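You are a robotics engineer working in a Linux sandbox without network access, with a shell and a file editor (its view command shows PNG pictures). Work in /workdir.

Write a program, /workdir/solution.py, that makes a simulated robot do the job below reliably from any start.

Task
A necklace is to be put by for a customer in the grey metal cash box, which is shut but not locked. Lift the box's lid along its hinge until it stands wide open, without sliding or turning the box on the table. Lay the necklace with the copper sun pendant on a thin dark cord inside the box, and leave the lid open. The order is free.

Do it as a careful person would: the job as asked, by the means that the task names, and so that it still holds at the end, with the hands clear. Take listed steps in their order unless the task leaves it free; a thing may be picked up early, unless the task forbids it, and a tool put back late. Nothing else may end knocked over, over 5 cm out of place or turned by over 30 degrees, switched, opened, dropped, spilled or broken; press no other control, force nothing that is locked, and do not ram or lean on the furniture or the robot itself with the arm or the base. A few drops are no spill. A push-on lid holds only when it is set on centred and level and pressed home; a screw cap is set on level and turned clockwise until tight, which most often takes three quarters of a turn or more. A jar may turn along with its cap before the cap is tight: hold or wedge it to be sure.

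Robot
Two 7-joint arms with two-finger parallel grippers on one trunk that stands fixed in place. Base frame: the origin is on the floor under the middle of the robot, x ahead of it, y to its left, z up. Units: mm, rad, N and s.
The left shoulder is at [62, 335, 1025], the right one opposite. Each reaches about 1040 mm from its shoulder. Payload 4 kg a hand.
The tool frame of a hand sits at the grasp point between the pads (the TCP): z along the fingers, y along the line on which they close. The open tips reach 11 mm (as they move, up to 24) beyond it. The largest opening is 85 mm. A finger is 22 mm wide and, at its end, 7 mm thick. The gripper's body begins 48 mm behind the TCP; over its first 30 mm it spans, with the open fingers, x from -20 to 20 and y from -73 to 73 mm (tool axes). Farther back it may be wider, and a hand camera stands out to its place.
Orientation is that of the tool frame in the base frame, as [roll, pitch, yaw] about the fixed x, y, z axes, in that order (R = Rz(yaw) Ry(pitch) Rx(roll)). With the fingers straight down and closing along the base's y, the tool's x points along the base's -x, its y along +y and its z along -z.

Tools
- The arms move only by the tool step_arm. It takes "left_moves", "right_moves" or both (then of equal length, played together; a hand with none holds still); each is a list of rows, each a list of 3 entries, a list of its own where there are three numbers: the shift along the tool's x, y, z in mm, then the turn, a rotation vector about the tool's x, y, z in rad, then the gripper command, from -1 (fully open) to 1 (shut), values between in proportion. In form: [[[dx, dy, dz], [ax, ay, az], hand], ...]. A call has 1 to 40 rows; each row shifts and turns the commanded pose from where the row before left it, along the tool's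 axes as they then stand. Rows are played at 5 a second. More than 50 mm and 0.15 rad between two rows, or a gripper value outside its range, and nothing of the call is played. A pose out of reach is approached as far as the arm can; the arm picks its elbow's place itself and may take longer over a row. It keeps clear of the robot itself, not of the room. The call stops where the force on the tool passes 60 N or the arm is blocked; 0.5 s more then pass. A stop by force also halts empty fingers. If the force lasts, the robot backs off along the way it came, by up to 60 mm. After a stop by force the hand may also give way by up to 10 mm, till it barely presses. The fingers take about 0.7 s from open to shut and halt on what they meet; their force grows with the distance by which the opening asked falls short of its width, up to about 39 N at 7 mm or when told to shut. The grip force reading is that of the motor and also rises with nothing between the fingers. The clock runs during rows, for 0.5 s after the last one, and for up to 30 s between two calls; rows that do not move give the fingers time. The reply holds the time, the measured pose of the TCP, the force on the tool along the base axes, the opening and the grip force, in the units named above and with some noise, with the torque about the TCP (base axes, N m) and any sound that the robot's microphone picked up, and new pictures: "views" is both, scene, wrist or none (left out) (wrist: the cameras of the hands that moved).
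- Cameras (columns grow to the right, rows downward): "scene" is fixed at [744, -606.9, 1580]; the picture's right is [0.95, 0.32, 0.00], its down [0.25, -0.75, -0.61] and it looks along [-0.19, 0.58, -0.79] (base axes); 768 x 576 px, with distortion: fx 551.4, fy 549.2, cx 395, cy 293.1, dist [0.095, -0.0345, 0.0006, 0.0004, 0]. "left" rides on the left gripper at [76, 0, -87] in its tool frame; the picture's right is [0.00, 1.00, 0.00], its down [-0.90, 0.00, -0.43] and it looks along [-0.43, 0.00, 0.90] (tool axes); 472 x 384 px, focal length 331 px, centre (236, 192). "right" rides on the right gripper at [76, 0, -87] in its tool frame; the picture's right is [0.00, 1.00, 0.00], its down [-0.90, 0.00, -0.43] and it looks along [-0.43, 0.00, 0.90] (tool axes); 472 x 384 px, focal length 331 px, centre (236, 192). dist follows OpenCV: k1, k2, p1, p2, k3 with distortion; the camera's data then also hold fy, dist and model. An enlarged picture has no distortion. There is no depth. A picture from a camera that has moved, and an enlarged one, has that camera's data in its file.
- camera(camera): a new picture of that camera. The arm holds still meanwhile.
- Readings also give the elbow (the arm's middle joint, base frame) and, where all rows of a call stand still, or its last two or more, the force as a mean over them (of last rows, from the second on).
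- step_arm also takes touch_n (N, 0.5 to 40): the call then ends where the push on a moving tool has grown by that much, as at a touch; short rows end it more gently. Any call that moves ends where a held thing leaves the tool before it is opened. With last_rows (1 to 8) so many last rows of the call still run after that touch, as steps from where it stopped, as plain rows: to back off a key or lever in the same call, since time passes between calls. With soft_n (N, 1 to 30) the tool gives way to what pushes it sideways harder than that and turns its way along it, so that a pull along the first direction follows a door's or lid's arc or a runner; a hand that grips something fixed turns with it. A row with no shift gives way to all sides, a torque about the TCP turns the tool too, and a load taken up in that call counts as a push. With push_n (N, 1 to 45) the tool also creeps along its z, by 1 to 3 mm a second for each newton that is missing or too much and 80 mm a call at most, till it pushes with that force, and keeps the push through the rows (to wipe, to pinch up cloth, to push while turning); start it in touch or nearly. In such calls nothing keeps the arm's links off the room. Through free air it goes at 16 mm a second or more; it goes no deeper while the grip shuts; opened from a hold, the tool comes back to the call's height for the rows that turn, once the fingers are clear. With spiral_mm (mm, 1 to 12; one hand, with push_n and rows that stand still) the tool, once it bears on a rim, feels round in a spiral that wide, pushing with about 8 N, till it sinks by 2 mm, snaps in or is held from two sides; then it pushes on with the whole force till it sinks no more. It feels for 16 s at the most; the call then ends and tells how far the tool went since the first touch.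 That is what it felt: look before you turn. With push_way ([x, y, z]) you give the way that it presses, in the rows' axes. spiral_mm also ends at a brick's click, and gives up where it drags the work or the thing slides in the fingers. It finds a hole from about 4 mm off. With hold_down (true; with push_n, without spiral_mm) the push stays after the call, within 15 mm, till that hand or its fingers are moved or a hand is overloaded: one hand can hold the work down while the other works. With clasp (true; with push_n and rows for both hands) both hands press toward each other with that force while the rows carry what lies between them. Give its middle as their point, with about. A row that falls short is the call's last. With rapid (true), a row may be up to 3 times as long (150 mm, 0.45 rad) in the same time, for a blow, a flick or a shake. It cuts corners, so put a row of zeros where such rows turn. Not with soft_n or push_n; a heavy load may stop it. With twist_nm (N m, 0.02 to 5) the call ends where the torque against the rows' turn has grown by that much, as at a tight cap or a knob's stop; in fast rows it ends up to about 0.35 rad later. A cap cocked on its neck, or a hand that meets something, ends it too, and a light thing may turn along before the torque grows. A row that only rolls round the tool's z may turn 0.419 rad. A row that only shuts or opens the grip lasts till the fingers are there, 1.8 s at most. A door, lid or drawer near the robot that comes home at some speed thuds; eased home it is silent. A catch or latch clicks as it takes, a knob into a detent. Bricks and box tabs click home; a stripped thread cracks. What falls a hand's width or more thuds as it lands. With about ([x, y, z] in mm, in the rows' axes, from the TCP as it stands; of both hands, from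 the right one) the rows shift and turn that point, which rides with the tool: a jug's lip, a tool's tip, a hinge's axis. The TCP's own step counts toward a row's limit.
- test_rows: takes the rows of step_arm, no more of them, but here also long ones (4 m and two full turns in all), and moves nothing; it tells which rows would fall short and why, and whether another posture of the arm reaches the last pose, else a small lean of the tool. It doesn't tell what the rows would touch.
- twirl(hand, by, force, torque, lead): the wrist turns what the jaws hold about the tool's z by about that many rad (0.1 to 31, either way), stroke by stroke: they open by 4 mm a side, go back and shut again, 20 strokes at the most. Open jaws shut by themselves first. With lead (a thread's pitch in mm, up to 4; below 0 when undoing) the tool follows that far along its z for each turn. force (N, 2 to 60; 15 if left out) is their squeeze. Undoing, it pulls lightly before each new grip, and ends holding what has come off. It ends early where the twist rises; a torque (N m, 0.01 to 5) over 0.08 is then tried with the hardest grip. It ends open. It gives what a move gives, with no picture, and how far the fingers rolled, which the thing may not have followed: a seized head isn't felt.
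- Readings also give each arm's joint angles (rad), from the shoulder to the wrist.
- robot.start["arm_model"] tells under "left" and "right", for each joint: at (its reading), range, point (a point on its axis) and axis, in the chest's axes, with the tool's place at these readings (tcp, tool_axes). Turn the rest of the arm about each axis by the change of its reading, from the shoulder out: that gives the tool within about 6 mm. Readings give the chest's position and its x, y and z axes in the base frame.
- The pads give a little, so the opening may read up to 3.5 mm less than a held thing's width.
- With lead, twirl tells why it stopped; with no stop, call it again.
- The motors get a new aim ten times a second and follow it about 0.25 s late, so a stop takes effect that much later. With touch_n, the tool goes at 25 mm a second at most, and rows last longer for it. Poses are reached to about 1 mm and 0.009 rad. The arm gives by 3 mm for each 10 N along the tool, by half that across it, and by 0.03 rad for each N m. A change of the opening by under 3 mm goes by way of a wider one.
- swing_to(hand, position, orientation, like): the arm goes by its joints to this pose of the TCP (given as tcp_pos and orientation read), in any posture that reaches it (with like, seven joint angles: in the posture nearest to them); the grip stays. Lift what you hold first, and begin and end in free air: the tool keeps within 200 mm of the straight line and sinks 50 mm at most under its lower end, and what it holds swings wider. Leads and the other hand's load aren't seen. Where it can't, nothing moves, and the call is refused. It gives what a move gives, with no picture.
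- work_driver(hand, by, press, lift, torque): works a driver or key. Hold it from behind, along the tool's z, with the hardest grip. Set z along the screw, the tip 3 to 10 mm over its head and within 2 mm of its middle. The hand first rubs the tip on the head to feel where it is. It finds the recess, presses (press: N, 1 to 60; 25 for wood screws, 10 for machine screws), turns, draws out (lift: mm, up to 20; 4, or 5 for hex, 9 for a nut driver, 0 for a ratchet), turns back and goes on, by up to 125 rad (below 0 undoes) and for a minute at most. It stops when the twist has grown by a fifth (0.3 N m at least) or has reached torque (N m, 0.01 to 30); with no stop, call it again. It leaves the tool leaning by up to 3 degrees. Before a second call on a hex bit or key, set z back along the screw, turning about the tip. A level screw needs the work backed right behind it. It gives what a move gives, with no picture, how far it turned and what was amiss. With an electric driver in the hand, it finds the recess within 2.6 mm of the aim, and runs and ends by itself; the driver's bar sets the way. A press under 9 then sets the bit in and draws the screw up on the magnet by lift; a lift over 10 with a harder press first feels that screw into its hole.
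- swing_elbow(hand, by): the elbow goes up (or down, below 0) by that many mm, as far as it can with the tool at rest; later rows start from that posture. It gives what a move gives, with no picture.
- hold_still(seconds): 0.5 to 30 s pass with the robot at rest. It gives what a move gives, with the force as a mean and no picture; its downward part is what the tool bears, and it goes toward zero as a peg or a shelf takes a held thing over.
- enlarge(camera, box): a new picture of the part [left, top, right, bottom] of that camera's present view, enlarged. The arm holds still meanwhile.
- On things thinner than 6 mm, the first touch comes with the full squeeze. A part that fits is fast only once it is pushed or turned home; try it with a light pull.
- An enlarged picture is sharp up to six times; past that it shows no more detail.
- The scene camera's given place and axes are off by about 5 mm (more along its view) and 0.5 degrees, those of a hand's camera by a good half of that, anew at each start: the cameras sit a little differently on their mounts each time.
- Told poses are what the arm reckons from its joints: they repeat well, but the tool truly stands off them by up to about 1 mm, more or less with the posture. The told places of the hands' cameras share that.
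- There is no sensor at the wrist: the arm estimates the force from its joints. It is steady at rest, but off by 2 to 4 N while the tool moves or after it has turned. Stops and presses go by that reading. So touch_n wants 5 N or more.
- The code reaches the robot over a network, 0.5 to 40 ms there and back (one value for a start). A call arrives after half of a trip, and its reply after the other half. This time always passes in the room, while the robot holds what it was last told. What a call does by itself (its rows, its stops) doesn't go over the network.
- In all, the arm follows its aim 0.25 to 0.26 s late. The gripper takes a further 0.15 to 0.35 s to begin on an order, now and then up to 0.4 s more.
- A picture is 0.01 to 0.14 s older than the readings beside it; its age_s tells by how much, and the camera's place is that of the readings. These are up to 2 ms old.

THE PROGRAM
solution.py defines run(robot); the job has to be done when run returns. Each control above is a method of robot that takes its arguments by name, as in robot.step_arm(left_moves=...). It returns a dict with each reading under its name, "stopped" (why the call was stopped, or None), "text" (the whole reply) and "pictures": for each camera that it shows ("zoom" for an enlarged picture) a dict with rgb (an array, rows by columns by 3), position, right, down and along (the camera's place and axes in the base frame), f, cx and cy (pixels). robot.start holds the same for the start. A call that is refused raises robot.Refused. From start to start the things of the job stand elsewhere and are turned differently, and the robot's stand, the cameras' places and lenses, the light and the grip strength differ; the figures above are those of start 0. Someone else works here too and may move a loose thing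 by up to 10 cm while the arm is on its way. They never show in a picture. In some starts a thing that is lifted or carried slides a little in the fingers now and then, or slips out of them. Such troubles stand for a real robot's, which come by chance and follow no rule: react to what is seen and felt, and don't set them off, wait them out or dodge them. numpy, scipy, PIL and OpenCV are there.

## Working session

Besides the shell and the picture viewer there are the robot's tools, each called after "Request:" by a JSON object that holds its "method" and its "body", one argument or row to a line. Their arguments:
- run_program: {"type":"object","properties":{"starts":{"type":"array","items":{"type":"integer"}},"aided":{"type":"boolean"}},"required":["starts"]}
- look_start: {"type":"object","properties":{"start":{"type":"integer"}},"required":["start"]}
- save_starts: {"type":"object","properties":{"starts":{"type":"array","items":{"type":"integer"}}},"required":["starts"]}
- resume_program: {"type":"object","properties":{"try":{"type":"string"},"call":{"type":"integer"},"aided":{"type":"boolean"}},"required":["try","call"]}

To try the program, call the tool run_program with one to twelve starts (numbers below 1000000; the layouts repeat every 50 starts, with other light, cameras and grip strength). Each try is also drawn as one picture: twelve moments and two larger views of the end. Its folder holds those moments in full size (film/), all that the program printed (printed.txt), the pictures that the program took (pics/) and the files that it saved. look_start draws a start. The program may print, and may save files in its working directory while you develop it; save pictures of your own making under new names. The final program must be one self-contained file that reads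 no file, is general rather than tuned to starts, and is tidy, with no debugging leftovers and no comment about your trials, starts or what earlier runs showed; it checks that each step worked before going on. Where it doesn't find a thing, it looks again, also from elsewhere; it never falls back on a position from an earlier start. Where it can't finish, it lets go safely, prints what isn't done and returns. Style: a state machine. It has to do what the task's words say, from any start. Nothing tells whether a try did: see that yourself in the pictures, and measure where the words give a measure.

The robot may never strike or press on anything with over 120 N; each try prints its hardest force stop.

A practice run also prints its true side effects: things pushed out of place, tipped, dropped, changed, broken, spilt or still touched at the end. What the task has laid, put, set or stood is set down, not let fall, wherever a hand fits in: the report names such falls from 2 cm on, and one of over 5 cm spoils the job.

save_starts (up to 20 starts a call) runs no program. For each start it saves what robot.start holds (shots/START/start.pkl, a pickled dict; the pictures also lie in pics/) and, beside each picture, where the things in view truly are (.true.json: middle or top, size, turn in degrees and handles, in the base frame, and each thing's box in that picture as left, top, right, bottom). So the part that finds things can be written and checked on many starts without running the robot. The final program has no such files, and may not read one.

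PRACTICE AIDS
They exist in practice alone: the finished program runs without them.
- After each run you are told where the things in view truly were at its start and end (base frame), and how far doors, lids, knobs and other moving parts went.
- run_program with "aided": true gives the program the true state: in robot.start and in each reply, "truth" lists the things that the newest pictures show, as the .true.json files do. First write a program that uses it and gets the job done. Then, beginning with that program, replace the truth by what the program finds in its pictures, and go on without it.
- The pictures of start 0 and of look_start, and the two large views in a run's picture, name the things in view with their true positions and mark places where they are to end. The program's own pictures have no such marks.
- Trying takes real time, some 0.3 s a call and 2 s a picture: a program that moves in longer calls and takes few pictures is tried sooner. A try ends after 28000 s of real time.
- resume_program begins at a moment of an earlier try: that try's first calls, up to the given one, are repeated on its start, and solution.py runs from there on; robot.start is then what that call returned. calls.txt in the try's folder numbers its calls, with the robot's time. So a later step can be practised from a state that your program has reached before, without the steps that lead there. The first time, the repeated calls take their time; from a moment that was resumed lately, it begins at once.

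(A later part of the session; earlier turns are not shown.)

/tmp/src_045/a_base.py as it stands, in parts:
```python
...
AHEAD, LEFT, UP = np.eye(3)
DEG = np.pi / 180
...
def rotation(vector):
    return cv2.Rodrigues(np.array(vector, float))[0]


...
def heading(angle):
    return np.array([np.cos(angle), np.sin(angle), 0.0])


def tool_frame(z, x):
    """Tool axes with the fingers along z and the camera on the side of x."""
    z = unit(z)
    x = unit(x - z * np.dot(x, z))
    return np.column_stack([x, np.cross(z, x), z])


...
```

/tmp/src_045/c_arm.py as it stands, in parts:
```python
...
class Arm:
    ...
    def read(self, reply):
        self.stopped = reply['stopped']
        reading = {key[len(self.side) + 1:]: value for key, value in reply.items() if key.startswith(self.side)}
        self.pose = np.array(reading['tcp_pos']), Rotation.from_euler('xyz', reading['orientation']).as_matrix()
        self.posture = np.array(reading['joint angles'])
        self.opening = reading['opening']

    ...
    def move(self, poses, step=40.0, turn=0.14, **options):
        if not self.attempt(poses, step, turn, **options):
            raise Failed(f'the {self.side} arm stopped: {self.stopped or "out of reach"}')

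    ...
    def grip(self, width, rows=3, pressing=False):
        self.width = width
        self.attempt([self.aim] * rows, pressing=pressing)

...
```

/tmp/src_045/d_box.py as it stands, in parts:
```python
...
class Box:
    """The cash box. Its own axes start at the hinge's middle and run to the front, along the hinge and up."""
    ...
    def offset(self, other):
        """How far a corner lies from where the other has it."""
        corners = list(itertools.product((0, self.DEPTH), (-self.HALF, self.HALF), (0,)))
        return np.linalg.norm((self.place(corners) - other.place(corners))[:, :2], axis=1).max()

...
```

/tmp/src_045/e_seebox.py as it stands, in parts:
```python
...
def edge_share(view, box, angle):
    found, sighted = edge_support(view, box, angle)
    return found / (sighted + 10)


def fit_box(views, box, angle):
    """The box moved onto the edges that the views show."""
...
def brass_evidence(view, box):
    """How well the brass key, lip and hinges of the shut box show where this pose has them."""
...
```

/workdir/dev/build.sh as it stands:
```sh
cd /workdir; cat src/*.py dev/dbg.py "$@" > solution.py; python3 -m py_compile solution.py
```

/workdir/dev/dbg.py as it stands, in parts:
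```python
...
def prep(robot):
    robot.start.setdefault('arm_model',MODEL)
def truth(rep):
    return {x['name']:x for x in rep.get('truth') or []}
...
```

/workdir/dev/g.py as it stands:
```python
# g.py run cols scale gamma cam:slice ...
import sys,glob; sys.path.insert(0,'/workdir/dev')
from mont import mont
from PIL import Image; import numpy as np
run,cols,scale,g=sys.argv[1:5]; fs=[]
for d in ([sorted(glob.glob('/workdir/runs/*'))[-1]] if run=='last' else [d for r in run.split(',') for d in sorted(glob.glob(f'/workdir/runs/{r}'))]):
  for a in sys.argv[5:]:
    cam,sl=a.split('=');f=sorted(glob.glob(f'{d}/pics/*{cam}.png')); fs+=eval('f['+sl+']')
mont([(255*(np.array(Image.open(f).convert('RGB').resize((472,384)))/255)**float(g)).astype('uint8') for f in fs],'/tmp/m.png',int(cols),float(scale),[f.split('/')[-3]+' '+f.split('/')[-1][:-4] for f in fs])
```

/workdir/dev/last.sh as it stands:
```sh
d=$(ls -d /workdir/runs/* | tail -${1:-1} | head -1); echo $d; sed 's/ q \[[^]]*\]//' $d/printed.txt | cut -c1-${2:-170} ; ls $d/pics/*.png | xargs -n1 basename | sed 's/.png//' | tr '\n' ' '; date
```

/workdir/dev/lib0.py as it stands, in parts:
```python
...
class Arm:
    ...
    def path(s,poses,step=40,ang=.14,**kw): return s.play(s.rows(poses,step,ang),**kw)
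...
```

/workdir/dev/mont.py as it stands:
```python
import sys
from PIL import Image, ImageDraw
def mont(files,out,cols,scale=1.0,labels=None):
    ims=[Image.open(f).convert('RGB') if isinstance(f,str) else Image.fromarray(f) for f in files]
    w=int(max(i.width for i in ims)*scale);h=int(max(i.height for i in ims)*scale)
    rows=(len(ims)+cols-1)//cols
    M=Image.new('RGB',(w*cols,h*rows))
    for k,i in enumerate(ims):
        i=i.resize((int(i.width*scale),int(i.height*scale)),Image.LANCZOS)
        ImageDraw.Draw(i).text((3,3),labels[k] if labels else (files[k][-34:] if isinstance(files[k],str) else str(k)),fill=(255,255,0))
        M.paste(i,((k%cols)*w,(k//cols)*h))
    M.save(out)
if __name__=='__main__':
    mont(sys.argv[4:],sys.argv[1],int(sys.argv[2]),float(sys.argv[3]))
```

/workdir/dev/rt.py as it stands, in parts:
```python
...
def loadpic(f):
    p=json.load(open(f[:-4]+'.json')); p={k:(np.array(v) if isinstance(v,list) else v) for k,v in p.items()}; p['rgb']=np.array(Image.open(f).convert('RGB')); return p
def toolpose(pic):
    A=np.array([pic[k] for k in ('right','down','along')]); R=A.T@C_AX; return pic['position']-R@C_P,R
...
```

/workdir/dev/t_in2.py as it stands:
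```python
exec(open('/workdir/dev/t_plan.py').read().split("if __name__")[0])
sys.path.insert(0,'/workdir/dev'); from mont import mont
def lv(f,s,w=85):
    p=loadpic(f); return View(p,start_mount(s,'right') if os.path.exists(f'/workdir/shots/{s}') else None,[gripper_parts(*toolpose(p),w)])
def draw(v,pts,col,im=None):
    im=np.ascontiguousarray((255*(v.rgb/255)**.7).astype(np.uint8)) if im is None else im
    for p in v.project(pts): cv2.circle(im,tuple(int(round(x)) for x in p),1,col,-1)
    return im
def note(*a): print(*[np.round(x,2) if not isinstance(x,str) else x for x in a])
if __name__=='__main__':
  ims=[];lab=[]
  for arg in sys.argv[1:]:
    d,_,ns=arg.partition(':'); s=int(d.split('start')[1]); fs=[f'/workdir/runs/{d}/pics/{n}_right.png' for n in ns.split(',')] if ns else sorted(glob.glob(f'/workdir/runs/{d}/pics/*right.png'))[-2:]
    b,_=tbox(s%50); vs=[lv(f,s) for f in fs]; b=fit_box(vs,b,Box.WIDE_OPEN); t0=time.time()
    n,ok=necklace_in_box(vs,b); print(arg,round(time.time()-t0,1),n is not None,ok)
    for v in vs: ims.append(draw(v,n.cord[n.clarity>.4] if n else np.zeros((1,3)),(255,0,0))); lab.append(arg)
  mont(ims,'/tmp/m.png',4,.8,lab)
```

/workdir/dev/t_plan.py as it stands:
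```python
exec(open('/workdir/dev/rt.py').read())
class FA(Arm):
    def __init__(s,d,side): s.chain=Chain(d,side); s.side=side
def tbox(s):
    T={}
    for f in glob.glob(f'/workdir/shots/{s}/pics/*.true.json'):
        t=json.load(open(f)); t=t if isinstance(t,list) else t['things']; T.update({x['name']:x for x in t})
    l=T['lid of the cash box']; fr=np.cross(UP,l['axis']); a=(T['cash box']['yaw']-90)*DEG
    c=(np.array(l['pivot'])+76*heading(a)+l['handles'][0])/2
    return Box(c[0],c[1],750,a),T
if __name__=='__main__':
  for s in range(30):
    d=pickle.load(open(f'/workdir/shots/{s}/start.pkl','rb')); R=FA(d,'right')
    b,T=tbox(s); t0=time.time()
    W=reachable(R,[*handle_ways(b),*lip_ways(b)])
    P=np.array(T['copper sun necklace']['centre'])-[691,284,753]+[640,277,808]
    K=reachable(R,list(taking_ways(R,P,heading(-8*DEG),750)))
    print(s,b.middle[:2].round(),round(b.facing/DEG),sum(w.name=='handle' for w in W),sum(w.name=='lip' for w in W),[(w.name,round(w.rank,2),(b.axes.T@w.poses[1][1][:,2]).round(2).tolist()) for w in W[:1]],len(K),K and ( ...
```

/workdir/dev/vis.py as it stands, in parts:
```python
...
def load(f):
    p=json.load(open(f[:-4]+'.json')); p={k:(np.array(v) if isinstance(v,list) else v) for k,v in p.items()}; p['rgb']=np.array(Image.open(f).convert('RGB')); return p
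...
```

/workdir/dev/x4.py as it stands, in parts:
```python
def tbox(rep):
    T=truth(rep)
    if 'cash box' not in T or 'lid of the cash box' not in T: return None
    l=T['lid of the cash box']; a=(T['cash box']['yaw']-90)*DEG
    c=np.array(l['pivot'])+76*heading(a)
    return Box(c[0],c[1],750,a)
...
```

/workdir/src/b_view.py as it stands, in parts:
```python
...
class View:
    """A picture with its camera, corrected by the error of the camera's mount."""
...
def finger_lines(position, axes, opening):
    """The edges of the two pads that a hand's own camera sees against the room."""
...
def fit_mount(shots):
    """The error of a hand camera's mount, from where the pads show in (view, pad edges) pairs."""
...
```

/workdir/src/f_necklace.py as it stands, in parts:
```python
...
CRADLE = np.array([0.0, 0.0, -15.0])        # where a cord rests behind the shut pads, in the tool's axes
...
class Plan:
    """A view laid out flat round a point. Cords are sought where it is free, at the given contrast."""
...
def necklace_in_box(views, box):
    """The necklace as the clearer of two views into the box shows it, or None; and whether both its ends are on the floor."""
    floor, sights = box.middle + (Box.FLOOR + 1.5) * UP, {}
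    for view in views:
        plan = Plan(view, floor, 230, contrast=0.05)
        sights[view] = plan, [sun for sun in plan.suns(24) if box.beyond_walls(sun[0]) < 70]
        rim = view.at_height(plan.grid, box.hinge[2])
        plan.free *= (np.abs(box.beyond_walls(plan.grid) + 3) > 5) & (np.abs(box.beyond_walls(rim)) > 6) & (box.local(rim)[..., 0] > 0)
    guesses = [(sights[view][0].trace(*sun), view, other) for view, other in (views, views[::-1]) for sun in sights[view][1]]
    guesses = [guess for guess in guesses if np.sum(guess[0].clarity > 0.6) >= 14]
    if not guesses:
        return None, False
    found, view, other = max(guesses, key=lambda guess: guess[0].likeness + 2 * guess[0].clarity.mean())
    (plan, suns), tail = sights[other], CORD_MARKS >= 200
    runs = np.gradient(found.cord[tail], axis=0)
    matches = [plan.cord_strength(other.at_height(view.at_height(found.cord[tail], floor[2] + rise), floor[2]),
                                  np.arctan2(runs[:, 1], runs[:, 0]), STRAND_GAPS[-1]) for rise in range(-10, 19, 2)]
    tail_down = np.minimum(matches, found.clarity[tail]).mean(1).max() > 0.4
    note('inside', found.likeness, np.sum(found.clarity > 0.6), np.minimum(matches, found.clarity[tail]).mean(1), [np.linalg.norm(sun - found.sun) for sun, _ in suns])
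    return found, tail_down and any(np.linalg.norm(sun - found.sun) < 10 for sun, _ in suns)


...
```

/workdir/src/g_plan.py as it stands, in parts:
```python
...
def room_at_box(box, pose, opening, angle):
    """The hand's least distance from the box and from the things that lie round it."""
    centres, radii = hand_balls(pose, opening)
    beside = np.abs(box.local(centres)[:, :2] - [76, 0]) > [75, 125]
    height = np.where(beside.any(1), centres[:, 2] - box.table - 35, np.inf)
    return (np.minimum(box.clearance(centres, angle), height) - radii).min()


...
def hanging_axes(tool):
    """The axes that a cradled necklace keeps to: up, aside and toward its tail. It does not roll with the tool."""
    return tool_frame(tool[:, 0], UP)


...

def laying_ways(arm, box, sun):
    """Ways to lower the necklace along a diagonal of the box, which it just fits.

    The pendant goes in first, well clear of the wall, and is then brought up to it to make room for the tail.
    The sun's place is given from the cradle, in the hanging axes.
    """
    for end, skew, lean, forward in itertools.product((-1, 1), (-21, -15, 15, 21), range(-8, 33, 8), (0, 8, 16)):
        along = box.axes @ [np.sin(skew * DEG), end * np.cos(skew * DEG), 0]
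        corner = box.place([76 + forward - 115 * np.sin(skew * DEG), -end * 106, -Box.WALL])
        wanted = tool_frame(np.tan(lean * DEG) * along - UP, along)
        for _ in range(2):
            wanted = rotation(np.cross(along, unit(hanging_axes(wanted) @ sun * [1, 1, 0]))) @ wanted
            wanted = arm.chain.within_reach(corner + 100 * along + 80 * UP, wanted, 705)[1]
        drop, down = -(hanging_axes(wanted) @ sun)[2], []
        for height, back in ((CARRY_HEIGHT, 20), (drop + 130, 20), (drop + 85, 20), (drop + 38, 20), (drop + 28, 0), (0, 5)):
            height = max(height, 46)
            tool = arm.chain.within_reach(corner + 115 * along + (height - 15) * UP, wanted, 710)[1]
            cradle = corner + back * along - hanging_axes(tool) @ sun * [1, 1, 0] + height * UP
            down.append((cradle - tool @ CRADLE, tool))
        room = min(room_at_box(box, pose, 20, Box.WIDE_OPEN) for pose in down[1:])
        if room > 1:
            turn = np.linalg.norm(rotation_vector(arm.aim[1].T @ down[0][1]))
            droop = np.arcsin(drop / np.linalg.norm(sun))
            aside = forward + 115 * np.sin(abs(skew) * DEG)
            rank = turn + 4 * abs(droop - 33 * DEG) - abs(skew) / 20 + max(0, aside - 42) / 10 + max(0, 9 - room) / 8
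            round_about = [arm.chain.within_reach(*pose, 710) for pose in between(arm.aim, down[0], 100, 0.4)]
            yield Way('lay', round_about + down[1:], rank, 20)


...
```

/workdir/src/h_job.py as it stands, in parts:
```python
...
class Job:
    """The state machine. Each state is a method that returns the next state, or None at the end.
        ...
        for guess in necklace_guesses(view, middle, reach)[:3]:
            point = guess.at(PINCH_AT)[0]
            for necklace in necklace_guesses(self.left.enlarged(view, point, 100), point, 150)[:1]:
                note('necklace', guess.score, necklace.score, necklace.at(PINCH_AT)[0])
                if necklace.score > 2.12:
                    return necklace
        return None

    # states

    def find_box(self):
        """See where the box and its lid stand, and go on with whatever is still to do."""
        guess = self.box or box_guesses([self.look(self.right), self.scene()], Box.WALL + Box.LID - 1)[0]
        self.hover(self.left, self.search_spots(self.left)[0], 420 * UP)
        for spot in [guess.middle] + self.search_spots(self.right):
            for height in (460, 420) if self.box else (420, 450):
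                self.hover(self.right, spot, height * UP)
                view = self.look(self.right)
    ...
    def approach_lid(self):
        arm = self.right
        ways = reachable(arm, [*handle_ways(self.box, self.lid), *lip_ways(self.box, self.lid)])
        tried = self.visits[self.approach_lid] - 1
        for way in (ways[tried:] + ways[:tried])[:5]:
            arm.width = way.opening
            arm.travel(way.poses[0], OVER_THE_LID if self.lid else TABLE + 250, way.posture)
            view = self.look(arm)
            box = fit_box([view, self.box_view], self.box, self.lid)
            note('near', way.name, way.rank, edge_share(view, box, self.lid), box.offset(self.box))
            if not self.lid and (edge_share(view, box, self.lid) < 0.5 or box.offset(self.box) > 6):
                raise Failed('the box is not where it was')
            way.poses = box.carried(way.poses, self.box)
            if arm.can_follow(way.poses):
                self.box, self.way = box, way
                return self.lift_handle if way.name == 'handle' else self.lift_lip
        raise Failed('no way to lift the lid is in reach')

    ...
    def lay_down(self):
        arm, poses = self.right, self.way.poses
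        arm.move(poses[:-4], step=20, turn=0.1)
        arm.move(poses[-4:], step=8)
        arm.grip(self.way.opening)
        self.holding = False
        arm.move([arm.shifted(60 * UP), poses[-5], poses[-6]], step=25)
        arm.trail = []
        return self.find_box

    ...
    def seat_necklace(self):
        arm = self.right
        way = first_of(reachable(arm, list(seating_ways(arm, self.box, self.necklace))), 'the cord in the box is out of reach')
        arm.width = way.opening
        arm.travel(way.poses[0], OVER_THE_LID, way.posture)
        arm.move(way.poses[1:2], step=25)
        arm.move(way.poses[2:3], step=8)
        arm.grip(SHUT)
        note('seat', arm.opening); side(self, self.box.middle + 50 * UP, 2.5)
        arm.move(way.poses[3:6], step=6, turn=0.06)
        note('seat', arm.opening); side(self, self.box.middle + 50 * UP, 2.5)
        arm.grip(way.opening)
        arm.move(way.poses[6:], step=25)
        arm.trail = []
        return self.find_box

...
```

View /tmp/m.png

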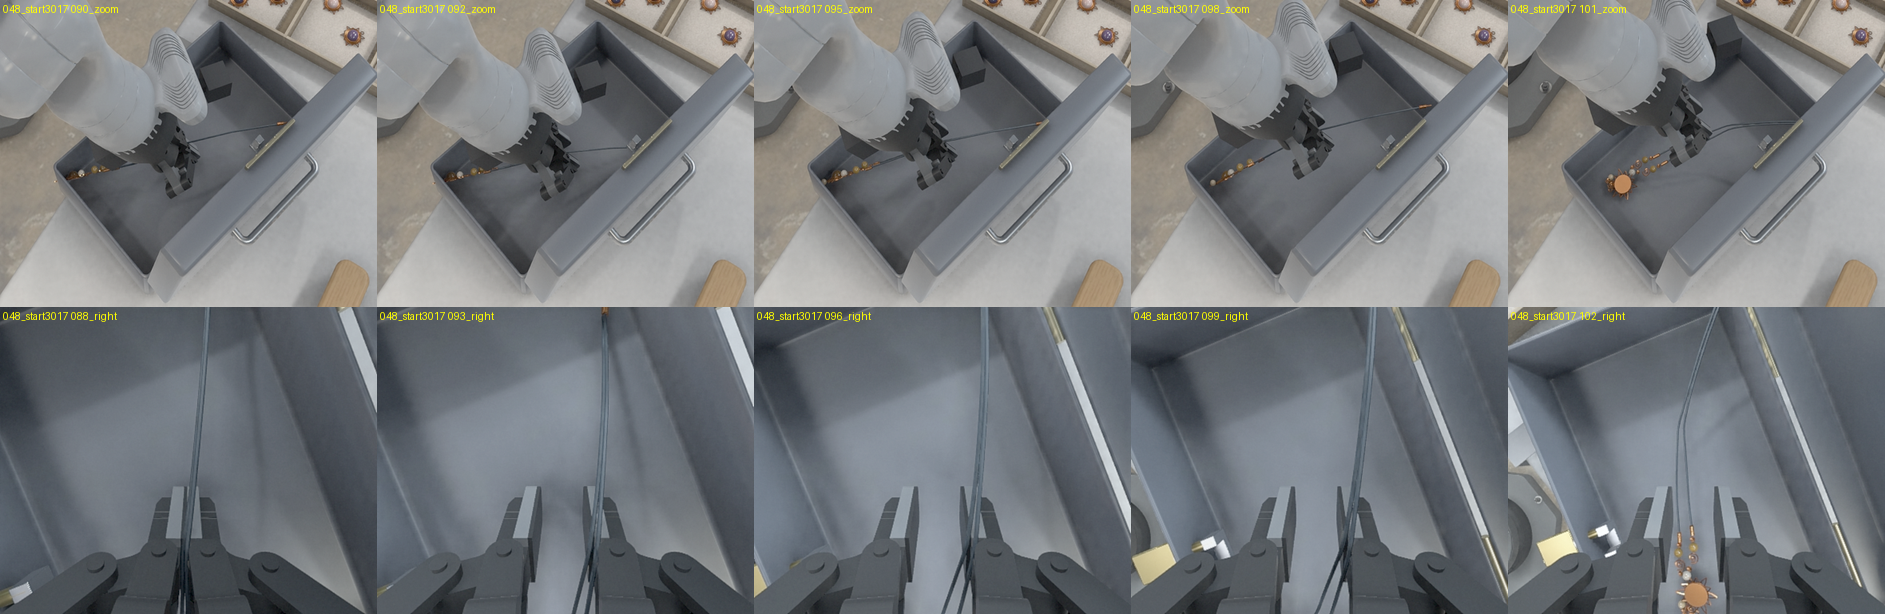

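```bash
cd /workdir; cat > dev/x5.py <<'EOF'
def run(robot):
    prep(robot); j=Job(robot); R=j.right; R.width=0; b=Box(733.4,-231.7,749,164*DEG)
    def chk(tag):
        t=truth(robot.camera(camera='right'))['copper sun necklace']; print(tag,t['centre'],t.get('size'),round(room_at_box(b,R.pose,R.width,Box.WIDE_OPEN))); return t['centre'][2]<762
    p0,T0=R.pose; c=p0+T0@CRADLE
    def pose(rv=(0,0,0),sh=(0,0,0)):
        T=T0@rotation(np.array(rv)*DEG); return c+hanging_axes(T0)@np.array(sh,float)-T@CRADLE,T
    R.grip(20.0); chk('open')
    for tag,p in [('roll8',pose((-8,0,0))),('wait',None),('roll14',pose((-14,0,0))),('wait',None),('roll20',pose((-20,0,0))),('wait',None)]:
        if p is None: R.grip(20.,rows=5)
        elif room_at_box(b,p,20,Box.WIDE_OPEN)<0: print('no room'); break
        else: R.move([p]); print(R.pose[1][2,1])
        if chk(tag): break
EOF
sh dev/build.sh dev/x5.py
```

```text
(no output)
```

Request:
{"method": "resume_program", "body": {
  "try": "047_start3017",
  "call": 68,
  "aided": true
}}

```text
start 3017: the program ran to its end; ended at 126 s after 16 calls; force stops 0; side effects: cash box is still touched; picture: runs/049_start3017/film.png
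truly, at the start (base frame, mm): lid of the cash box middle [729.0, -231.0, 828.0], turned to -0.0 degrees (shut 0.0, open 100.0); copper sun necklace middle [791.0, 284.0, 753.0], turned -90.0 degrees; cash box middle [726.0, -230.0, 777.0], turned -106.0 degrees; green stone pendant middle [681.0, 135.0, 759.0], turned -90.0 degrees; drop charm middle [677.0, 113.0, 756.0], turned -90.0 degrees; turquoise shell pendant middle [680.0, 82.0, 757.0], turned -90.0 degrees; dolphin charm middle [686.0, 103.0, 756.0], turned -90.0 degrees; copper bangle middle [697.0, 200.0, 756.0], turned -90.0 degrees; shell charm middle [702.0, 98.0, 756.0], turned -90.0 degrees; linen liner middle [702.0, 100.0, 753.0], turned -90.0 degrees; seahorse charm middle [709.0, 108.0, 758.0], turned -90.0 degrees; linen liner middle [702.0, 202.0, 754.0], turned -90.0 degrees; lapis pendant middle [722.0, 132.0, 758.0], turned -90.0 degrees; malachite sun pendant middle [685.0, 28.0, 758.0], turned -90.0 degrees; copper sun charm middle [716.0, 85.0, 758.0], turned -90.0 degrees; fish bead middle [726.0, 62.0, 757.0], turned -90.0 degrees
truly, at the end (base frame, mm): lid of the cash box middle [838.0, -261.0, 878.0], turned to 100.0 degrees (shut 0.0, open 100.0); copper sun necklace middle [713.0, -241.0, 757.0], turned -37.0 degrees; open cash box top [731.0, -231.0, 753.0], turned -106.0 degrees; cash box middle [727.0, -230.0, 777.0], turned -106.0 degrees; jewellery brush middle [940.0, -290.0, 767.0], turned -90.0 degrees; lapis sun pendant middle [685.0, -27.0, 758.0], turned -90.0 degrees; turquoise wrapped pendant middle [922.0, -373.0, 754.0], turned -90.0 degrees; garnet sun pendant middle [725.0, 0.0, 758.0], turned -90.0 degrees; linen liner middle [702.0, -2.0, 754.0],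 turned -90.0 degrees; linen liner middle [811.0, -2.0, 754.0], turned -90.0 degrees; amethyst sun pendant middle [829.0, 0.0, 758.0], turned -90.0 degrees; malachite sun pendant middle [685.0, 28.0, 758.0], turned -90.0 degrees; rose quartz sun pendant middle [789.0, 29.0, 758.0], turned -90.0 degrees; polish tin lid middle [1028.0, -285.0, 771.0], turned -90.0 degrees; metal polish tin middle [1028.0, -285.0, 761.0], turned -90.0 degrees; linen liner middle [915.0, -2.0, 754.0], turned -90.0 degrees
truly, parts that move: lid of the cash box turns from 0 (shut) to 100 (open) degrees: -0 at the start, -0 to 100 on the way, 100 at the end; cash box key turns from 0 (shut) to 90 (open) degrees: 90 at the start, 90 to 90 on the way, 90 at the end
open [716.0, -252.0, 777.0] [42.0, 253.0, 7.0] 17
0.12981688715789136
roll8 [716.0, -252.0, 778.0] [42.0, 253.0, 7.0] 13
wait [716.0, -252.0, 778.0] [42.0, 253.0, 7.0] 12
0.2169716560742146
roll14 [715.0, -250.0, 778.0] [42.0, 253.0, 7.0] 8
wait [715.0, -251.0, 778.0] [42.0, 253.0, 7.0] 8
0.30628238275613506
roll20 [711.0, -244.0, 774.0] [42.0, 253.0, 7.0] 3
wait [713.0, -241.0, 757.0] [42.0, 253.0, 7.0] 3
```

```bash
cd /workdir; sed -i 's/for sn in (.*):/for sn in ([-12,0,-108],):/; s/,\[\[w.name\[0\].*$/)/' dev/t_lay.py; python3 dev/t_lay.py | awk '{printf "%s  ||  ", $0; if (NR%2==0) print ""}'
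cat > dev/x5.py <<'EOF'
def run(robot):
    prep(robot); j=Job(robot); R=j.right; R.width=0; b=Box(733.4,-231.7,749,164*DEG)
    def chk(tag):
        t=truth(robot.camera(camera='right'))['copper sun necklace']; print(tag,t['centre'],round(room_at_box(b,R.pose,R.width,Box.WIDE_OPEN))); return t['centre'][2]<762
    p0,T0=R.pose; c=p0+T0@CRADLE
    def pose(rv=(0,0,0),sh=(0,0,0)):
        T=T0@rotation(np.array(rv)*DEG); return c+tool_frame(-UP,T0[:,0])@np.array(sh,float)-T@CRADLE,T
    R.grip(20.0); chk('open'); robot.enlarge(camera='right',box=[160,230,340,380])
    for tag,p in [('tw+15',pose((0,0,15))),('tw-15',pose((0,0,-15))),('tw+30',pose((0,0,30))),('tw-30',pose((0,0,-30)))]:
        if p is None: R.grip(20.,rows=5)
        elif room_at_box(b,p,20,Box.WIDE_OPEN)<0: print('no room'); break
        else: R.move([p])
        robot.enlarge(camera='right',box=[160,230,340,380])
        if chk(tag): break
EOF
sh dev/build.sh dev/x5.py
```

```text
0 358 0.53 0.6 tu1.1 sk14 le24 ro0/-0 rm14  ||  1 196 0.58 0.1 tu1.0 sk-19 le24 ro-0/-0 rm15  ||  
2 354 0.54 0.7 tu1.3 sk14 le24 ro0/-0 rm14  ||  3 282 0.57 -0.4 tu0.1 sk14 le24 ro0/0 rm14  ||  
4 325 0.66 0.2 tu0.7 sk14 le24 ro-0/-0 rm14  ||  5 314 0.69 0.1 tu0.6 sk14 le24 ro0/0 rm14  ||  
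6 0 0.55 0.9 tu1.2 sk19 le24 ro0/0 rm4  ||  7 195 0.51 0.3 tu1.0 sk-18 le32 ro0/0 rm11  ||  
8 184 0.55 0.2 tu1.1 sk-19 le24 ro0/10 rm15  ||  9 191 0.56 0.2 tu1.1 sk-19 le24 ro0/0 rm15  ||  
10 204 0.52 -0.0 tu0.9 sk-19 le24 ro-0/-0 rm15  ||  11 348 0.66 0.7 tu1.3 sk14 le24 ro0/-0 rm14  ||  
12 259 0.55 -0.8 tu0.1 sk-19 le24 ro-0/0 rm15  ||  13 212 0.51 -0.2 tu0.6 sk-19 le24 ro0/0 rm15  ||  
14 97 0.52 -0.8 tu0.1 sk-19 le24 ro0/0 rm15  ||  15 182 0.56 0.3 tu1.1 sk-19 le24 ro-0/-0 rm15  ||  
16 177 0.56 0.3 tu1.2 sk-19 le24 ro0/0 rm15  ||  17 164 0.55 -0.1 tu0.8 sk-19 le24 ro0/0 rm15  ||  
18 29 0.53 0.3 tu0.8 sk14 le24 ro-0/0 rm14  ||  19 176 0.7 0.3 tu1.2 sk-19 le24 ro0/0 rm15  ||  
20 328 0.58 0.3 tu0.9 sk14 le24 ro0/0 rm14  ||  21 195 0.56 0.2 tu1.1 sk-19 le24 ro-0/0 rm15  ||  
22 103 0.54 -0.7 tu0.2 sk-19 le24 ro-0/-0 rm15  ||  23 18 0.51 0.6 tu1.0 sk14 le24 ro0/-4 rm14  ||  
24 87 0.52 -0.4 tu0.2 sk14 le24 ro0/-0 rm14  ||  25 178 0.54 0.3 tu1.2 sk-19 le24 ro-0/0 rm15  ||  
26 179 0.57 0.3 tu1.1 sk-19 le24 ro-0/0 rm15  ||  27 183 0.6 0.3 tu1.1 sk-19 le24 ro0/-0 rm15  ||  
28 201 0.56 0.1 tu0.9 sk-19 le24 ro0/0 rm15  ||  29 186 0.7 0.1 tu1.0 sk-19 le24 ro-0/-0 rm15  ||  
```

Request:
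{"method": "resume_program", "body": {
  "try": "047_start3017",
  "call": 68,
  "aided": true
}}

```text
start 3017: the program ran to its end; ended at 121 s after 11 calls; force stops 0; side effects: cash box is still touched; picture: runs/050_start3017/film.png
truly, at the start (base frame, mm): lid of the cash box middle [729.0, -231.0, 828.0], turned to -0.0 degrees (shut 0.0, open 100.0); copper sun necklace middle [791.0, 284.0, 753.0], turned -90.0 degrees; cash box middle [726.0, -230.0, 777.0], turned -106.0 degrees; green stone pendant middle [681.0, 135.0, 759.0], turned -90.0 degrees; drop charm middle [677.0, 113.0, 756.0], turned -90.0 degrees; turquoise shell pendant middle [680.0, 82.0, 757.0], turned -90.0 degrees; dolphin charm middle [686.0, 103.0, 756.0], turned -90.0 degrees; copper bangle middle [697.0, 200.0, 756.0], turned -90.0 degrees; shell charm middle [702.0, 98.0, 756.0], turned -90.0 degrees; linen liner middle [702.0, 100.0, 753.0], turned -90.0 degrees; seahorse charm middle [709.0, 108.0, 758.0], turned -90.0 degrees; linen liner middle [702.0, 202.0, 754.0], turned -90.0 degrees; lapis pendant middle [722.0, 132.0, 758.0], turned -90.0 degrees; malachite sun pendant middle [685.0, 28.0, 758.0], turned -90.0 degrees; copper sun charm middle [716.0, 85.0, 758.0], turned -90.0 degrees; fish bead middle [726.0, 62.0, 757.0], turned -90.0 degrees
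truly, at the end (base frame, mm): lid of the cash box middle [838.0, -261.0, 878.0], turned to 100.0 degrees (shut 0.0, open 100.0); copper sun necklace middle [716.0, -239.0, 757.0], turned -36.0 degrees; open cash box top [731.0, -231.0, 753.0], turned -106.0 degrees; cash box middle [726.0, -230.0, 777.0], turned -106.0 degrees; cash box key middle [660.0, -219.0, 785.0], turned to 90.0 degrees (shut 0.0, open 90.0); jewellery brush middle [940.0, -290.0, 767.0], turned -90.0 degrees; lapis sun pendant middle [685.0, -27.0, 758.0], turned -90.0 degrees; turquoise wrapped pendant middle [922.0, -373.0, 754.0], turned -90.0 degrees; garnet sun pendant middle [725.0, 0.0, 758.0], turned -90.0 degrees; linen liner middle [702.0, -2.0, 754.0], turned -90.0 degrees; linen liner middle [811.0, -2.0, 754.0], turned -90.0 degrees; amethyst sun pendant middle [829.0, 0.0, 758.0], turned -90.0 degrees; malachite sun pendant middle [685.0, 28.0, 758.0], turned -90.0 degrees; rose quartz sun pendant middle [789.0, 29.0, 758.0], turned -90.0 degrees; fish bead middle [726.0, 62.0, 757.0], turned -90.0 degrees; linen liner middle [915.0, -2.0, 754.0], turned -90.0 degrees
truly, parts that move: lid of the cash box turns from 0 (shut) to 100 (open) degrees: -0 at the start, -0 to 100 on the way, 100 at the end; cash box key turns from 0 (shut) to 90 (open) degrees: 90 at the start, 90 to 90 on the way, 90 at the end
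open [716.0, -252.0, 777.0] 17
tw+15 [719.0, -248.0, 772.0] 23
tw-15 [716.0, -239.0, 757.0] 13
```

```bash
cd /workdir; python3 dev/g.py last 3 1 0.5 zoom=:
```

```text
(no output)
```

View /tmp/m.png

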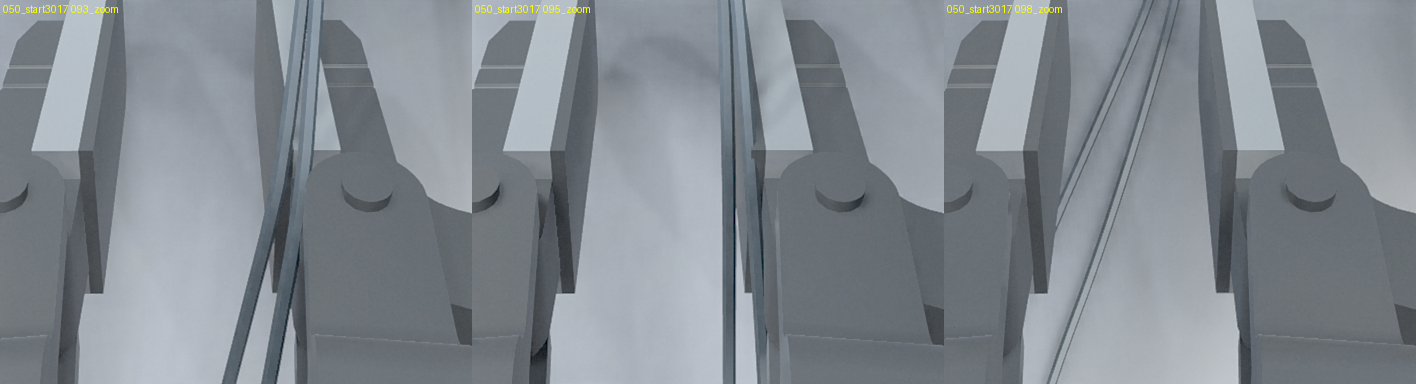

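```bash
cd /workdir; cat > dev/x5.py <<'EOF'
def run(robot):
    prep(robot); j=Job(robot); R=j.right; R.width=0; b=Box(733.4,-231.7,749,164*DEG)
    def chk(tag):
        t=truth(robot.camera(camera='right'))['copper sun necklace']; print(tag,t['centre'],round(room_at_box(b,R.pose,R.width,Box.WIDE_OPEN))); return t['centre'][2]<762
    p0,T0=R.pose; c=p0+T0@CRADLE; T0=T0@rotation(AHEAD*7*DEG)
    def pose(rv=(0,0,0),sh=(0,0,0)):
        T=T0@rotation(np.array(rv)*DEG); return c+4*UP+tool_frame(-UP,T0[:,0])@np.array(sh,float)-T@CRADLE,T
    R.move([pose()]); print(R.pose[1][2,1])
    R.grip(20.0); chk('open'); robot.enlarge(camera='right',box=[160,230,340,380])
    for a in (15,-15,20,-20,25,-25,30,-30):
        p=pose((0,0,a))
        if room_at_box(b,p,20,Box.WIDE_OPEN)<0: print('no room'); break
        else: R.move([p])
        robot.enlarge(camera='right',box=[160,230,340,380])
        if chk(a): break
EOF
sh dev/build.sh dev/x5.py
```

```text
(no output)
```

Request:
{"method": "resume_program", "body": {
  "try": "047_start3017",
  "call": 68,
  "aided": true
}}

```text
start 3017: the program ran to its end; ended at 120 s after 9 calls; force stops 0; side effects: none; picture: runs/051_start3017/film.png
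truly, at the start (base frame, mm): lid of the cash box middle [729.0, -231.0, 828.0], turned to -0.0 degrees (shut 0.0, open 100.0); copper sun necklace middle [791.0, 284.0, 753.0], turned -90.0 degrees; cash box middle [726.0, -230.0, 777.0], turned -106.0 degrees; green stone pendant middle [681.0, 135.0, 759.0], turned -90.0 degrees; drop charm middle [677.0, 113.0, 756.0], turned -90.0 degrees; turquoise shell pendant middle [680.0, 82.0, 757.0], turned -90.0 degrees; dolphin charm middle [686.0, 103.0, 756.0], turned -90.0 degrees; copper bangle middle [697.0, 200.0, 756.0], turned -90.0 degrees; shell charm middle [702.0, 98.0, 756.0], turned -90.0 degrees; linen liner middle [702.0, 100.0, 753.0], turned -90.0 degrees; seahorse charm middle [709.0, 108.0, 758.0], turned -90.0 degrees; linen liner middle [702.0, 202.0, 754.0], turned -90.0 degrees; lapis pendant middle [722.0, 132.0, 758.0], turned -90.0 degrees; malachite sun pendant middle [685.0, 28.0, 758.0], turned -90.0 degrees; copper sun charm middle [716.0, 85.0, 758.0], turned -90.0 degrees; fish bead middle [726.0, 62.0, 757.0], turned -90.0 degrees
truly, at the end (base frame, mm): lid of the cash box middle [838.0, -261.0, 878.0], turned to 100.0 degrees (shut 0.0, open 100.0); copper sun necklace middle [713.0, -238.0, 757.0], turned -35.0 degrees; open cash box top [731.0, -231.0, 753.0], turned -106.0 degrees; cash box middle [726.0, -230.0, 777.0], turned -106.0 degrees; cash box key middle [660.0, -219.0, 785.0], turned to 90.0 degrees (shut 0.0, open 90.0); lapis sun pendant middle [685.0, -27.0, 758.0], turned -90.0 degrees; jewellery brush middle [940.0, -290.0, 767.0], turned -90.0 degrees; turquoise wrapped pendant middle [922.0, -373.0, 754.0], turned -90.0 degrees; garnet sun pendant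 middle [725.0, 0.0, 758.0], turned -90.0 degrees; linen liner middle [702.0, -2.0, 754.0], turned -90.0 degrees; linen liner middle [811.0, -2.0, 754.0], turned -90.0 degrees; amethyst sun pendant middle [829.0, 0.0, 758.0], turned -90.0 degrees; malachite sun pendant middle [685.0, 28.0, 758.0], turned -90.0 degrees; rose quartz sun pendant middle [789.0, 29.0, 758.0], turned -90.0 degrees; fish bead middle [726.0, 62.0, 757.0], turned -90.0 degrees; linen liner middle [915.0, -2.0, 754.0], turned -90.0 degrees
truly, parts that move: lid of the cash box turns from 0 (shut) to 100 (open) degrees: -0 at the start, -0 to 100 on the way, 100 at the end; cash box key turns from 0 (shut) to 90 (open) degrees: 90 at the start, 90 to 90 on the way, 90 at the end
-0.11271429889820839
open [713.0, -248.0, 778.0] 22
15 [713.0, -239.0, 758.0] 22
```

```bash
cd /workdir; python3 - <<'EOF'
p='src/g_plan.py'; s=open(p).read()
s=s.replace('''def laying_ways(''','''def shedding_poses(pose):
    """Twists to and fro about the fingers, which shed a cord that has stayed on the end of an opened pad."""
    return [(pose[0] + 4 * UP, pose[1] @ rotation(UP * twist * DEG)) for twist in (18, -18, 18, -18, 0)]


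def laying_ways(''')
s=s.replace("for pose in down[1:])\n","for pose in down[1:] + shedding_poses(down[-1])[:2])\n")
open(p,'w').write(s)
p='src/h_job.py'; s=open(p).read()
s=s.replace('''    # states
''','''    def release(self, opening):
        """Let the cradled necklace go where the right hand has lowered it."""
        self.holding, self.right.trail = False, []
        self.right.grip(opening)
        self.right.move(shedding_poses(self.right.aim))

    # states
''')
s=s.replace('''        arm.grip(self.way.opening)
        self.holding = False
''','''        self.release(self.way.opening)
''')
s=s.replace('''            arm.grip(way.opening)
            self.holding, arm.trail = False, []
''','''            self.release(way.opening)
''')
s=s.replace("self.lid) < 0.5 or","self.lid) < 0.3 or")
open(p,'w').write(s)
p='src/f_necklace.py'; s=open(p).read()
s=s.replace('''        plan = Plan(view, floor, 230, contrast=0.05)
        sights''','''        view.position += (box.middle - fit_box([view], box, Box.WIDE_OPEN).middle) * [1, 1, 0]
        plan = Plan(view, floor, 230, contrast=0.05)
        sights''')
s=s.replace("np.minimum(matches, found.clarity[tail]).mean(1), [np.linalg.norm(sun - found.sun) for sun, _ in suns])","np.minimum(matches, found.clarity[tail]).mean(1).max(), 2*np.minimum(matches, found.clarity[tail]).mean(1).argmax()-10, min([99]+[np.linalg.norm(sun - found.sun) for sun, _ in suns]))")
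open(p,'w').write(s)
EOF
sed -i "s/start_mount(s,'right') if os.path.exists(f'\/workdir\/shots\/{s}') else None/run_mount(f)/" dev/t_in2.py
cat >> dev/rt.py <<'EOF'
_M={}
def run_mount(f):
    d=os.path.dirname(f); side=f.split('_')[-1][:-4]
    if (d,side) not in _M:
        ps=[loadpic(g) for g in sorted(glob.glob(f'{d}/*_{side}.png'))[1:4 if side=='right' else 3]]
        _M[d,side]=fit_mount([(View(p),finger_lines(*toolpose(p),85)) for p in ps])
    return _M[d,side]
EOF
python3 dev/t_lay.py | awk '{printf "%s  ||  ", $0; if (NR%3==0) print ""}'
python3 dev/t_in2.py 047_start{2016,4018,8022,9023,1014,7021} 047_start3017:094,099 045_start9 | paste - -
```

```text
0 358 0.53 0.6 tu1.1 sk14 le24 ro0/-0 rm14  ||  1 196 0.58 0.1 tu1.0 sk-19 le24 ro-0/-0 rm15  ||  2 354 0.54 0.7 tu1.3 sk14 le24 ro0/-0 rm14  ||  
3 282 0.57 -0.4 tu0.1 sk14 le24 ro0/0 rm14  ||  4 325 0.66 0.2 tu0.7 sk14 le24 ro-0/-0 rm14  ||  5 314 0.69 0.1 tu0.6 sk14 le24 ro0/0 rm14  ||  
6 0 0.55 0.9 tu1.4 sk14 le24 ro0/-2 rm14  ||  7 195 0.51 0.4 tu1.0 sk-19 le24 ro-0/-1 rm15  ||  8 184 0.55 0.2 tu1.1 sk-19 le24 ro0/10 rm15  ||  
9 191 0.56 0.2 tu1.1 sk-19 le24 ro0/0 rm15  ||  10 204 0.52 -0.0 tu0.9 sk-19 le24 ro-0/-0 rm15  ||  11 348 0.66 0.7 tu1.3 sk14 le24 ro0/-0 rm14  ||  
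12 259 0.55 -0.8 tu0.1 sk-19 le24 ro-0/0 rm15  ||  13 212 0.51 -0.2 tu0.6 sk-19 le24 ro0/0 rm15  ||  14 97 0.52 -0.8 tu0.1 sk-19 le24 ro0/0 rm15  ||  
15 182 0.56 0.3 tu1.1 sk-19 le24 ro-0/-0 rm15  ||  16 177 0.56 0.3 tu1.2 sk-19 le24 ro0/0 rm15  ||  17 164 0.55 -0.1 tu0.8 sk-19 le24 ro0/0 rm15  ||  
18 29 0.53 0.3 tu0.8 sk14 le24 ro-0/0 rm14  ||  19 176 0.7 0.3 tu1.2 sk-19 le24 ro0/0 rm15  ||  20 328 0.58 0.3 tu0.9 sk14 le24 ro0/0 rm14  ||  
21 195 0.56 0.2 tu1.1 sk-19 le24 ro-0/0 rm15  ||  22 103 0.54 -0.7 tu0.2 sk-19 le24 ro-0/-0 rm15  ||  23 18 0.51 0.6 tu1.0 sk14 le24 ro0/-4 rm14  ||  
24 87 0.52 -0.4 tu0.2 sk14 le24 ro0/-0 rm14  ||  25 178 0.54 0.3 tu1.2 sk-19 le24 ro-0/0 rm15  ||  26 179 0.57 0.3 tu1.1 sk-19 le24 ro-0/0 rm15  ||  
27 183 0.6 0.3 tu1.1 sk-19 le24 ro0/-0 rm15  ||  28 201 0.56 0.1 tu0.9 sk-19 le24 ro0/0 rm15  ||  29 186 0.7 0.1 tu1.0 sk-19 le24 ro-0/-0 rm15  ||  
inside 0.57 37 0.53 0 1.34	047_start2016 0.7 True True
inside 0.7 33 0.66 -4 1.2	047_start4018 0.6 True True
inside 0.58 35 0.9 -2 1.9	047_start8022 0.7 True True
inside 0.52 36 0.54 -2 6.84	047_start9023 0.7 True True
inside 0.59 37 0.75 -2 1.34	047_start1014 0.8 True True
inside 0.51 37 0.89 0 5.13	047_start7021 0.6 True True
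inside 0.52 31 0.12 -8 5.4	047_start3017:094,099 0.9 True False
inside 0.55 37 0.83 -2 4.57	045_start9 0.7 True True
```

View /tmp/m.png

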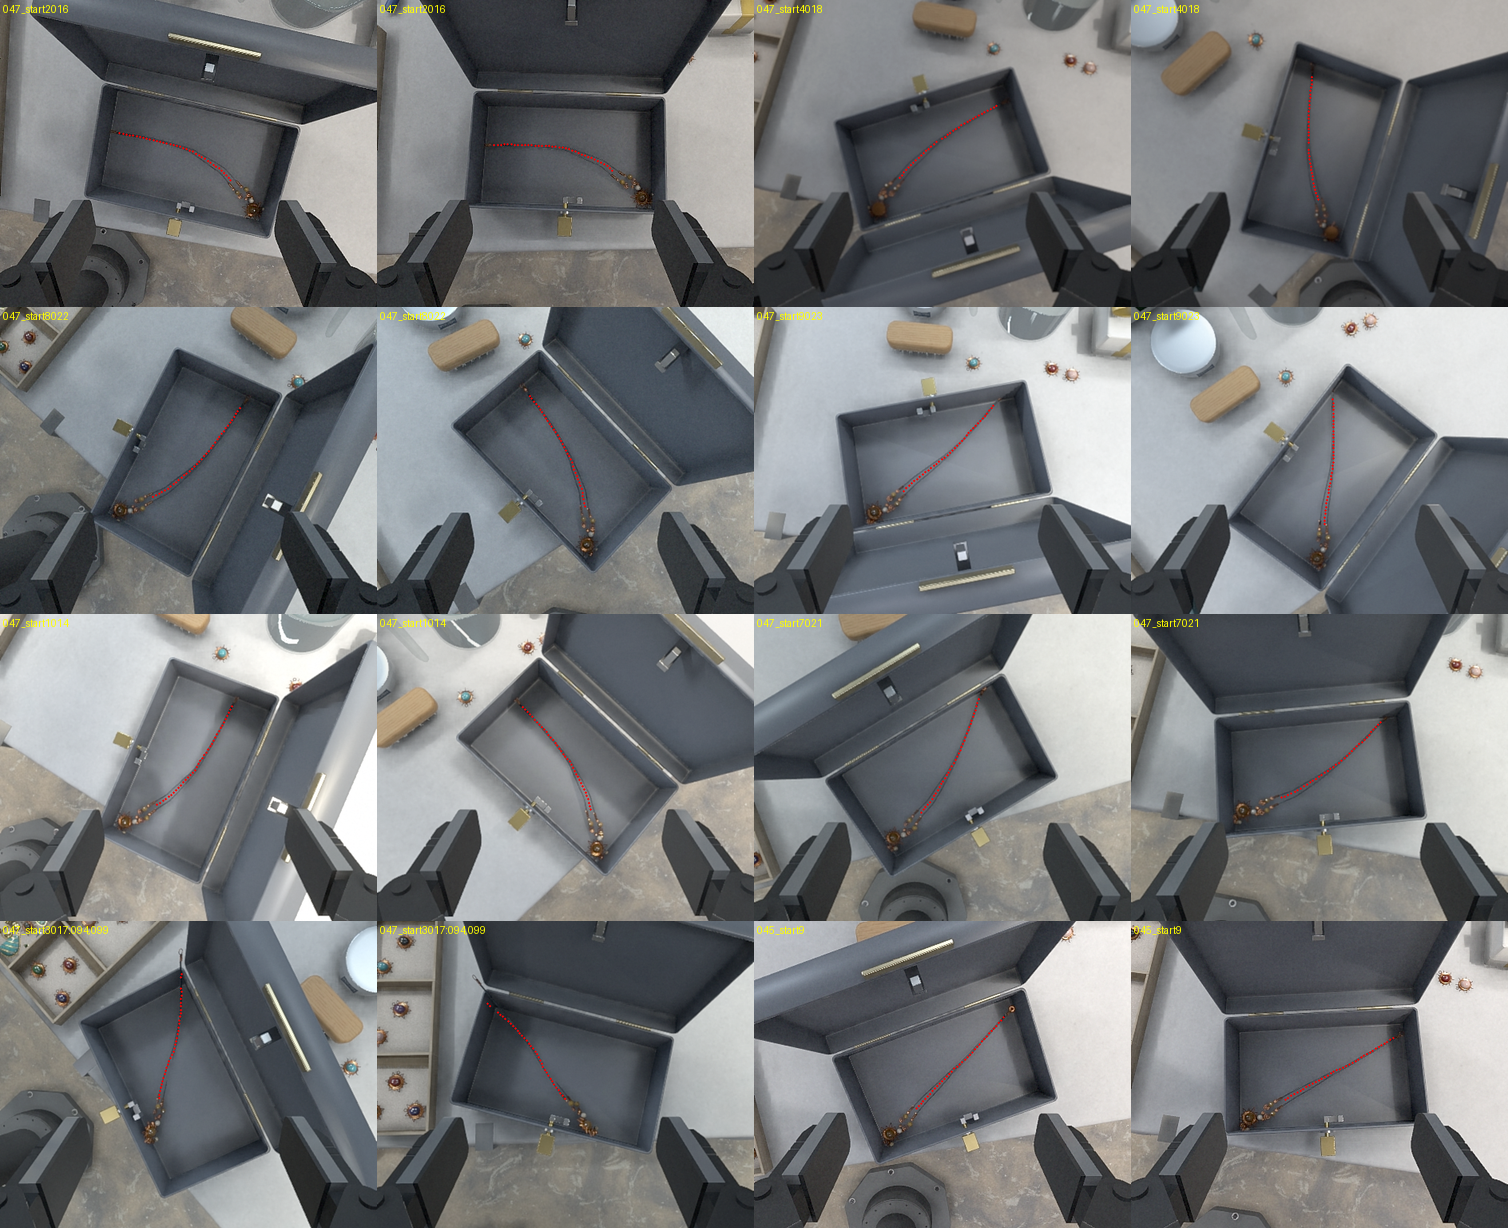

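```bash
cd /workdir; sed -i 's/.mean(1).max() > 0.4$/.mean(1).max() > 0.33/' src/f_necklace.py; cat > dev/t_near.py <<'EOF'
exec(open('/workdir/dev/t_in2.py').read().split("\nif __name__=='__main__':\n  ims")[0])
import re
from multiprocessing import Pool
def one(d):
    txt=open(d+'/printed.txt').read(); b=Box(*eval(re.search(r'box (\[.*?\])',txt).group(1))); kind=re.search(r'near (\w+)',txt).group(1)
    fs=sorted(glob.glob(d+'/pics/*right.png')); b=Box(*b.middle,tbox(int(d.split('start')[1])%50)[0].facing)
    k=[i for i,f in enumerate(fs) if json.load(open(f[:-4]+'.json'))['position'][2]<1080 and i>2][0]
    top=lv(fs[k-1],0); v=lv(fs[k],0,26 if kind=='handle' else 60); b=fit_box([top],b,0)
    f=fit_box([v,top],b,0); out=[]
    for r in (12,25,50,90):
        for a in range(0,360,45):
            g=Box(*(b.middle+r*b.axes@heading(a*DEG)),b.facing); top.position+=g.middle-b.middle
            h=fit_box([v,top],g,0); top.position-=g.middle-b.middle
            if h.offset(g)<=6: out.append((round(edge_share(v,h,0),2),round(brass_evidence(v,h),2),r,a))
    return f"{d.split('/')[-1]} {kind} true {edge_share(v,f,0):.2f} {brass_evidence(v,f):.2f} | {sorted(out)[::-1][:3]} | {max(out,key=lambda o:o[1])}".replace('np.float64','')
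with Pool(4) as p: print('\n'.join(p.map(one,sorted(glob.glob('/workdir/runs/04[57]_*')))))
EOF
nproc; python3 dev/t_near.py
```

```text
2
045_start12 handle true 0.76 0.00 | [((0.7), np.float32(-0.1), 12, 90), ((0.64), np.float32(-0.1), 50, 90), ((0.64), np.float32(-0.1), 25, 90)] | ((0.16), np.float32(0.0), 12, 0)
045_start2 handle true 0.89 0.00 | [((0.66), np.float32(0.0), 12, 270), ((0.66), np.float32(0.0), 12, 90), ((0.63), np.float32(0.0), 25, 90)] | ((0.21), np.float32(0.0), 12, 0)
045_start6 handle true 0.87 0.00 | [((0.85), np.float32(0.0), 12, 90), ((0.69), np.float32(0.0), 50, 90), ((0.69), np.float32(0.0), 25, 90)] | ((0.27), np.float32(0.0), 12, 0)
045_start9 lip true 0.84 0.42 | [((0.63), np.float32(0.18), 12, 270), ((0.63), np.float32(-0.15), 25, 270), ((0.59), np.float32(-0.27), 90, 270)] | ((0.57), np.float32(0.33), 12, 90)
047_start1014 handle true 0.81 0.70 | [((0.59), np.float32(0.04), 12, 270), ((0.53), np.float32(-0.45), 50, 270), ((0.52), np.float32(-0.38), 25, 270)] | ((0.01), np.float32(0.4), 12, 135)
047_start12 handle true 0.74 0.00 | [((0.67), np.float32(-0.07), 12, 90), ((0.64), np.float32(-0.1), 25, 90), ((0.62), np.float32(-0.1), 50, 90)] | ((0.18), np.float32(0.0), 12, 0)
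047_start2016 lip true 0.80 1.07 | [((0.58), np.float32(0.25), 12, 90), ((0.56), np.float32(-0.11), 25, 270), ((0.53), np.float32(0.56), 12, 270)] | ((0.53), np.float32(0.56), 12, 270)
047_start3017 lip true 0.84 0.33 | [((0.61), np.float32(0.0), 90, 270), ((0.6), np.float32(-0.31), 50, 270), ((0.58), np.float32(0.27), 12, 270)] | ((0.09), np.float32(0.38), 12, 315)
047_start4018 handle true 0.82 0.70 | [((0.73), np.float32(-0.3), 50, 270), ((0.72), np.float32(-0.3), 25, 90), ((0.71), np.float32(0.03), 12, 270)] | ((0.03), np.float32(0.15), 12, 225)
047_start5019 lip true 0.45 0.99 | [((0.54), np.float32(-0.43), 25, 0), ((0.44), np.float32(0.48), 12, 180), ((0.37), np.float32(0.18), 12, 90)] | ((0.3), np.float32(0.62), 12, 225)
047_start6020 handle true 0.88 -0.30 | [((0.79), np.float32(-0.26), 12, 270), ((0.77), np.float32(-0.3), 50, 90), ((0.76), np.float32(-0.0), 12, 90)] | ((0.05), np.float32(0.02), 12, 135)
047_start7021 lip true 0.78 0.53 | [((0.64), np.float32(0.34), 12, 270), ((0.64), np.float32(-0.15), 25, 270), ((0.58), np.float32(-0.3), 90, 270)] | ((0.12), np.float32(0.39), 12, 315)
047_start8022 handle true 0.85 0.79 | [((0.75), np.float32(0.11), 12, 270), ((0.73), np.float32(-0.29), 25, 270), ((0.73), np.float32(-0.39), 50, 270)] | ((0.01), np.float32(0.38), 12, 135)
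047_start9023 handle true 0.90 0.47 | [((0.61), np.float32(-0.3), 90, 270), ((0.6), np.float32(0.03), 12, 270), ((0.59), np.float32(0.0), 12, 90)] | ((0.02), np.float32(0.15), 12, 225)
```

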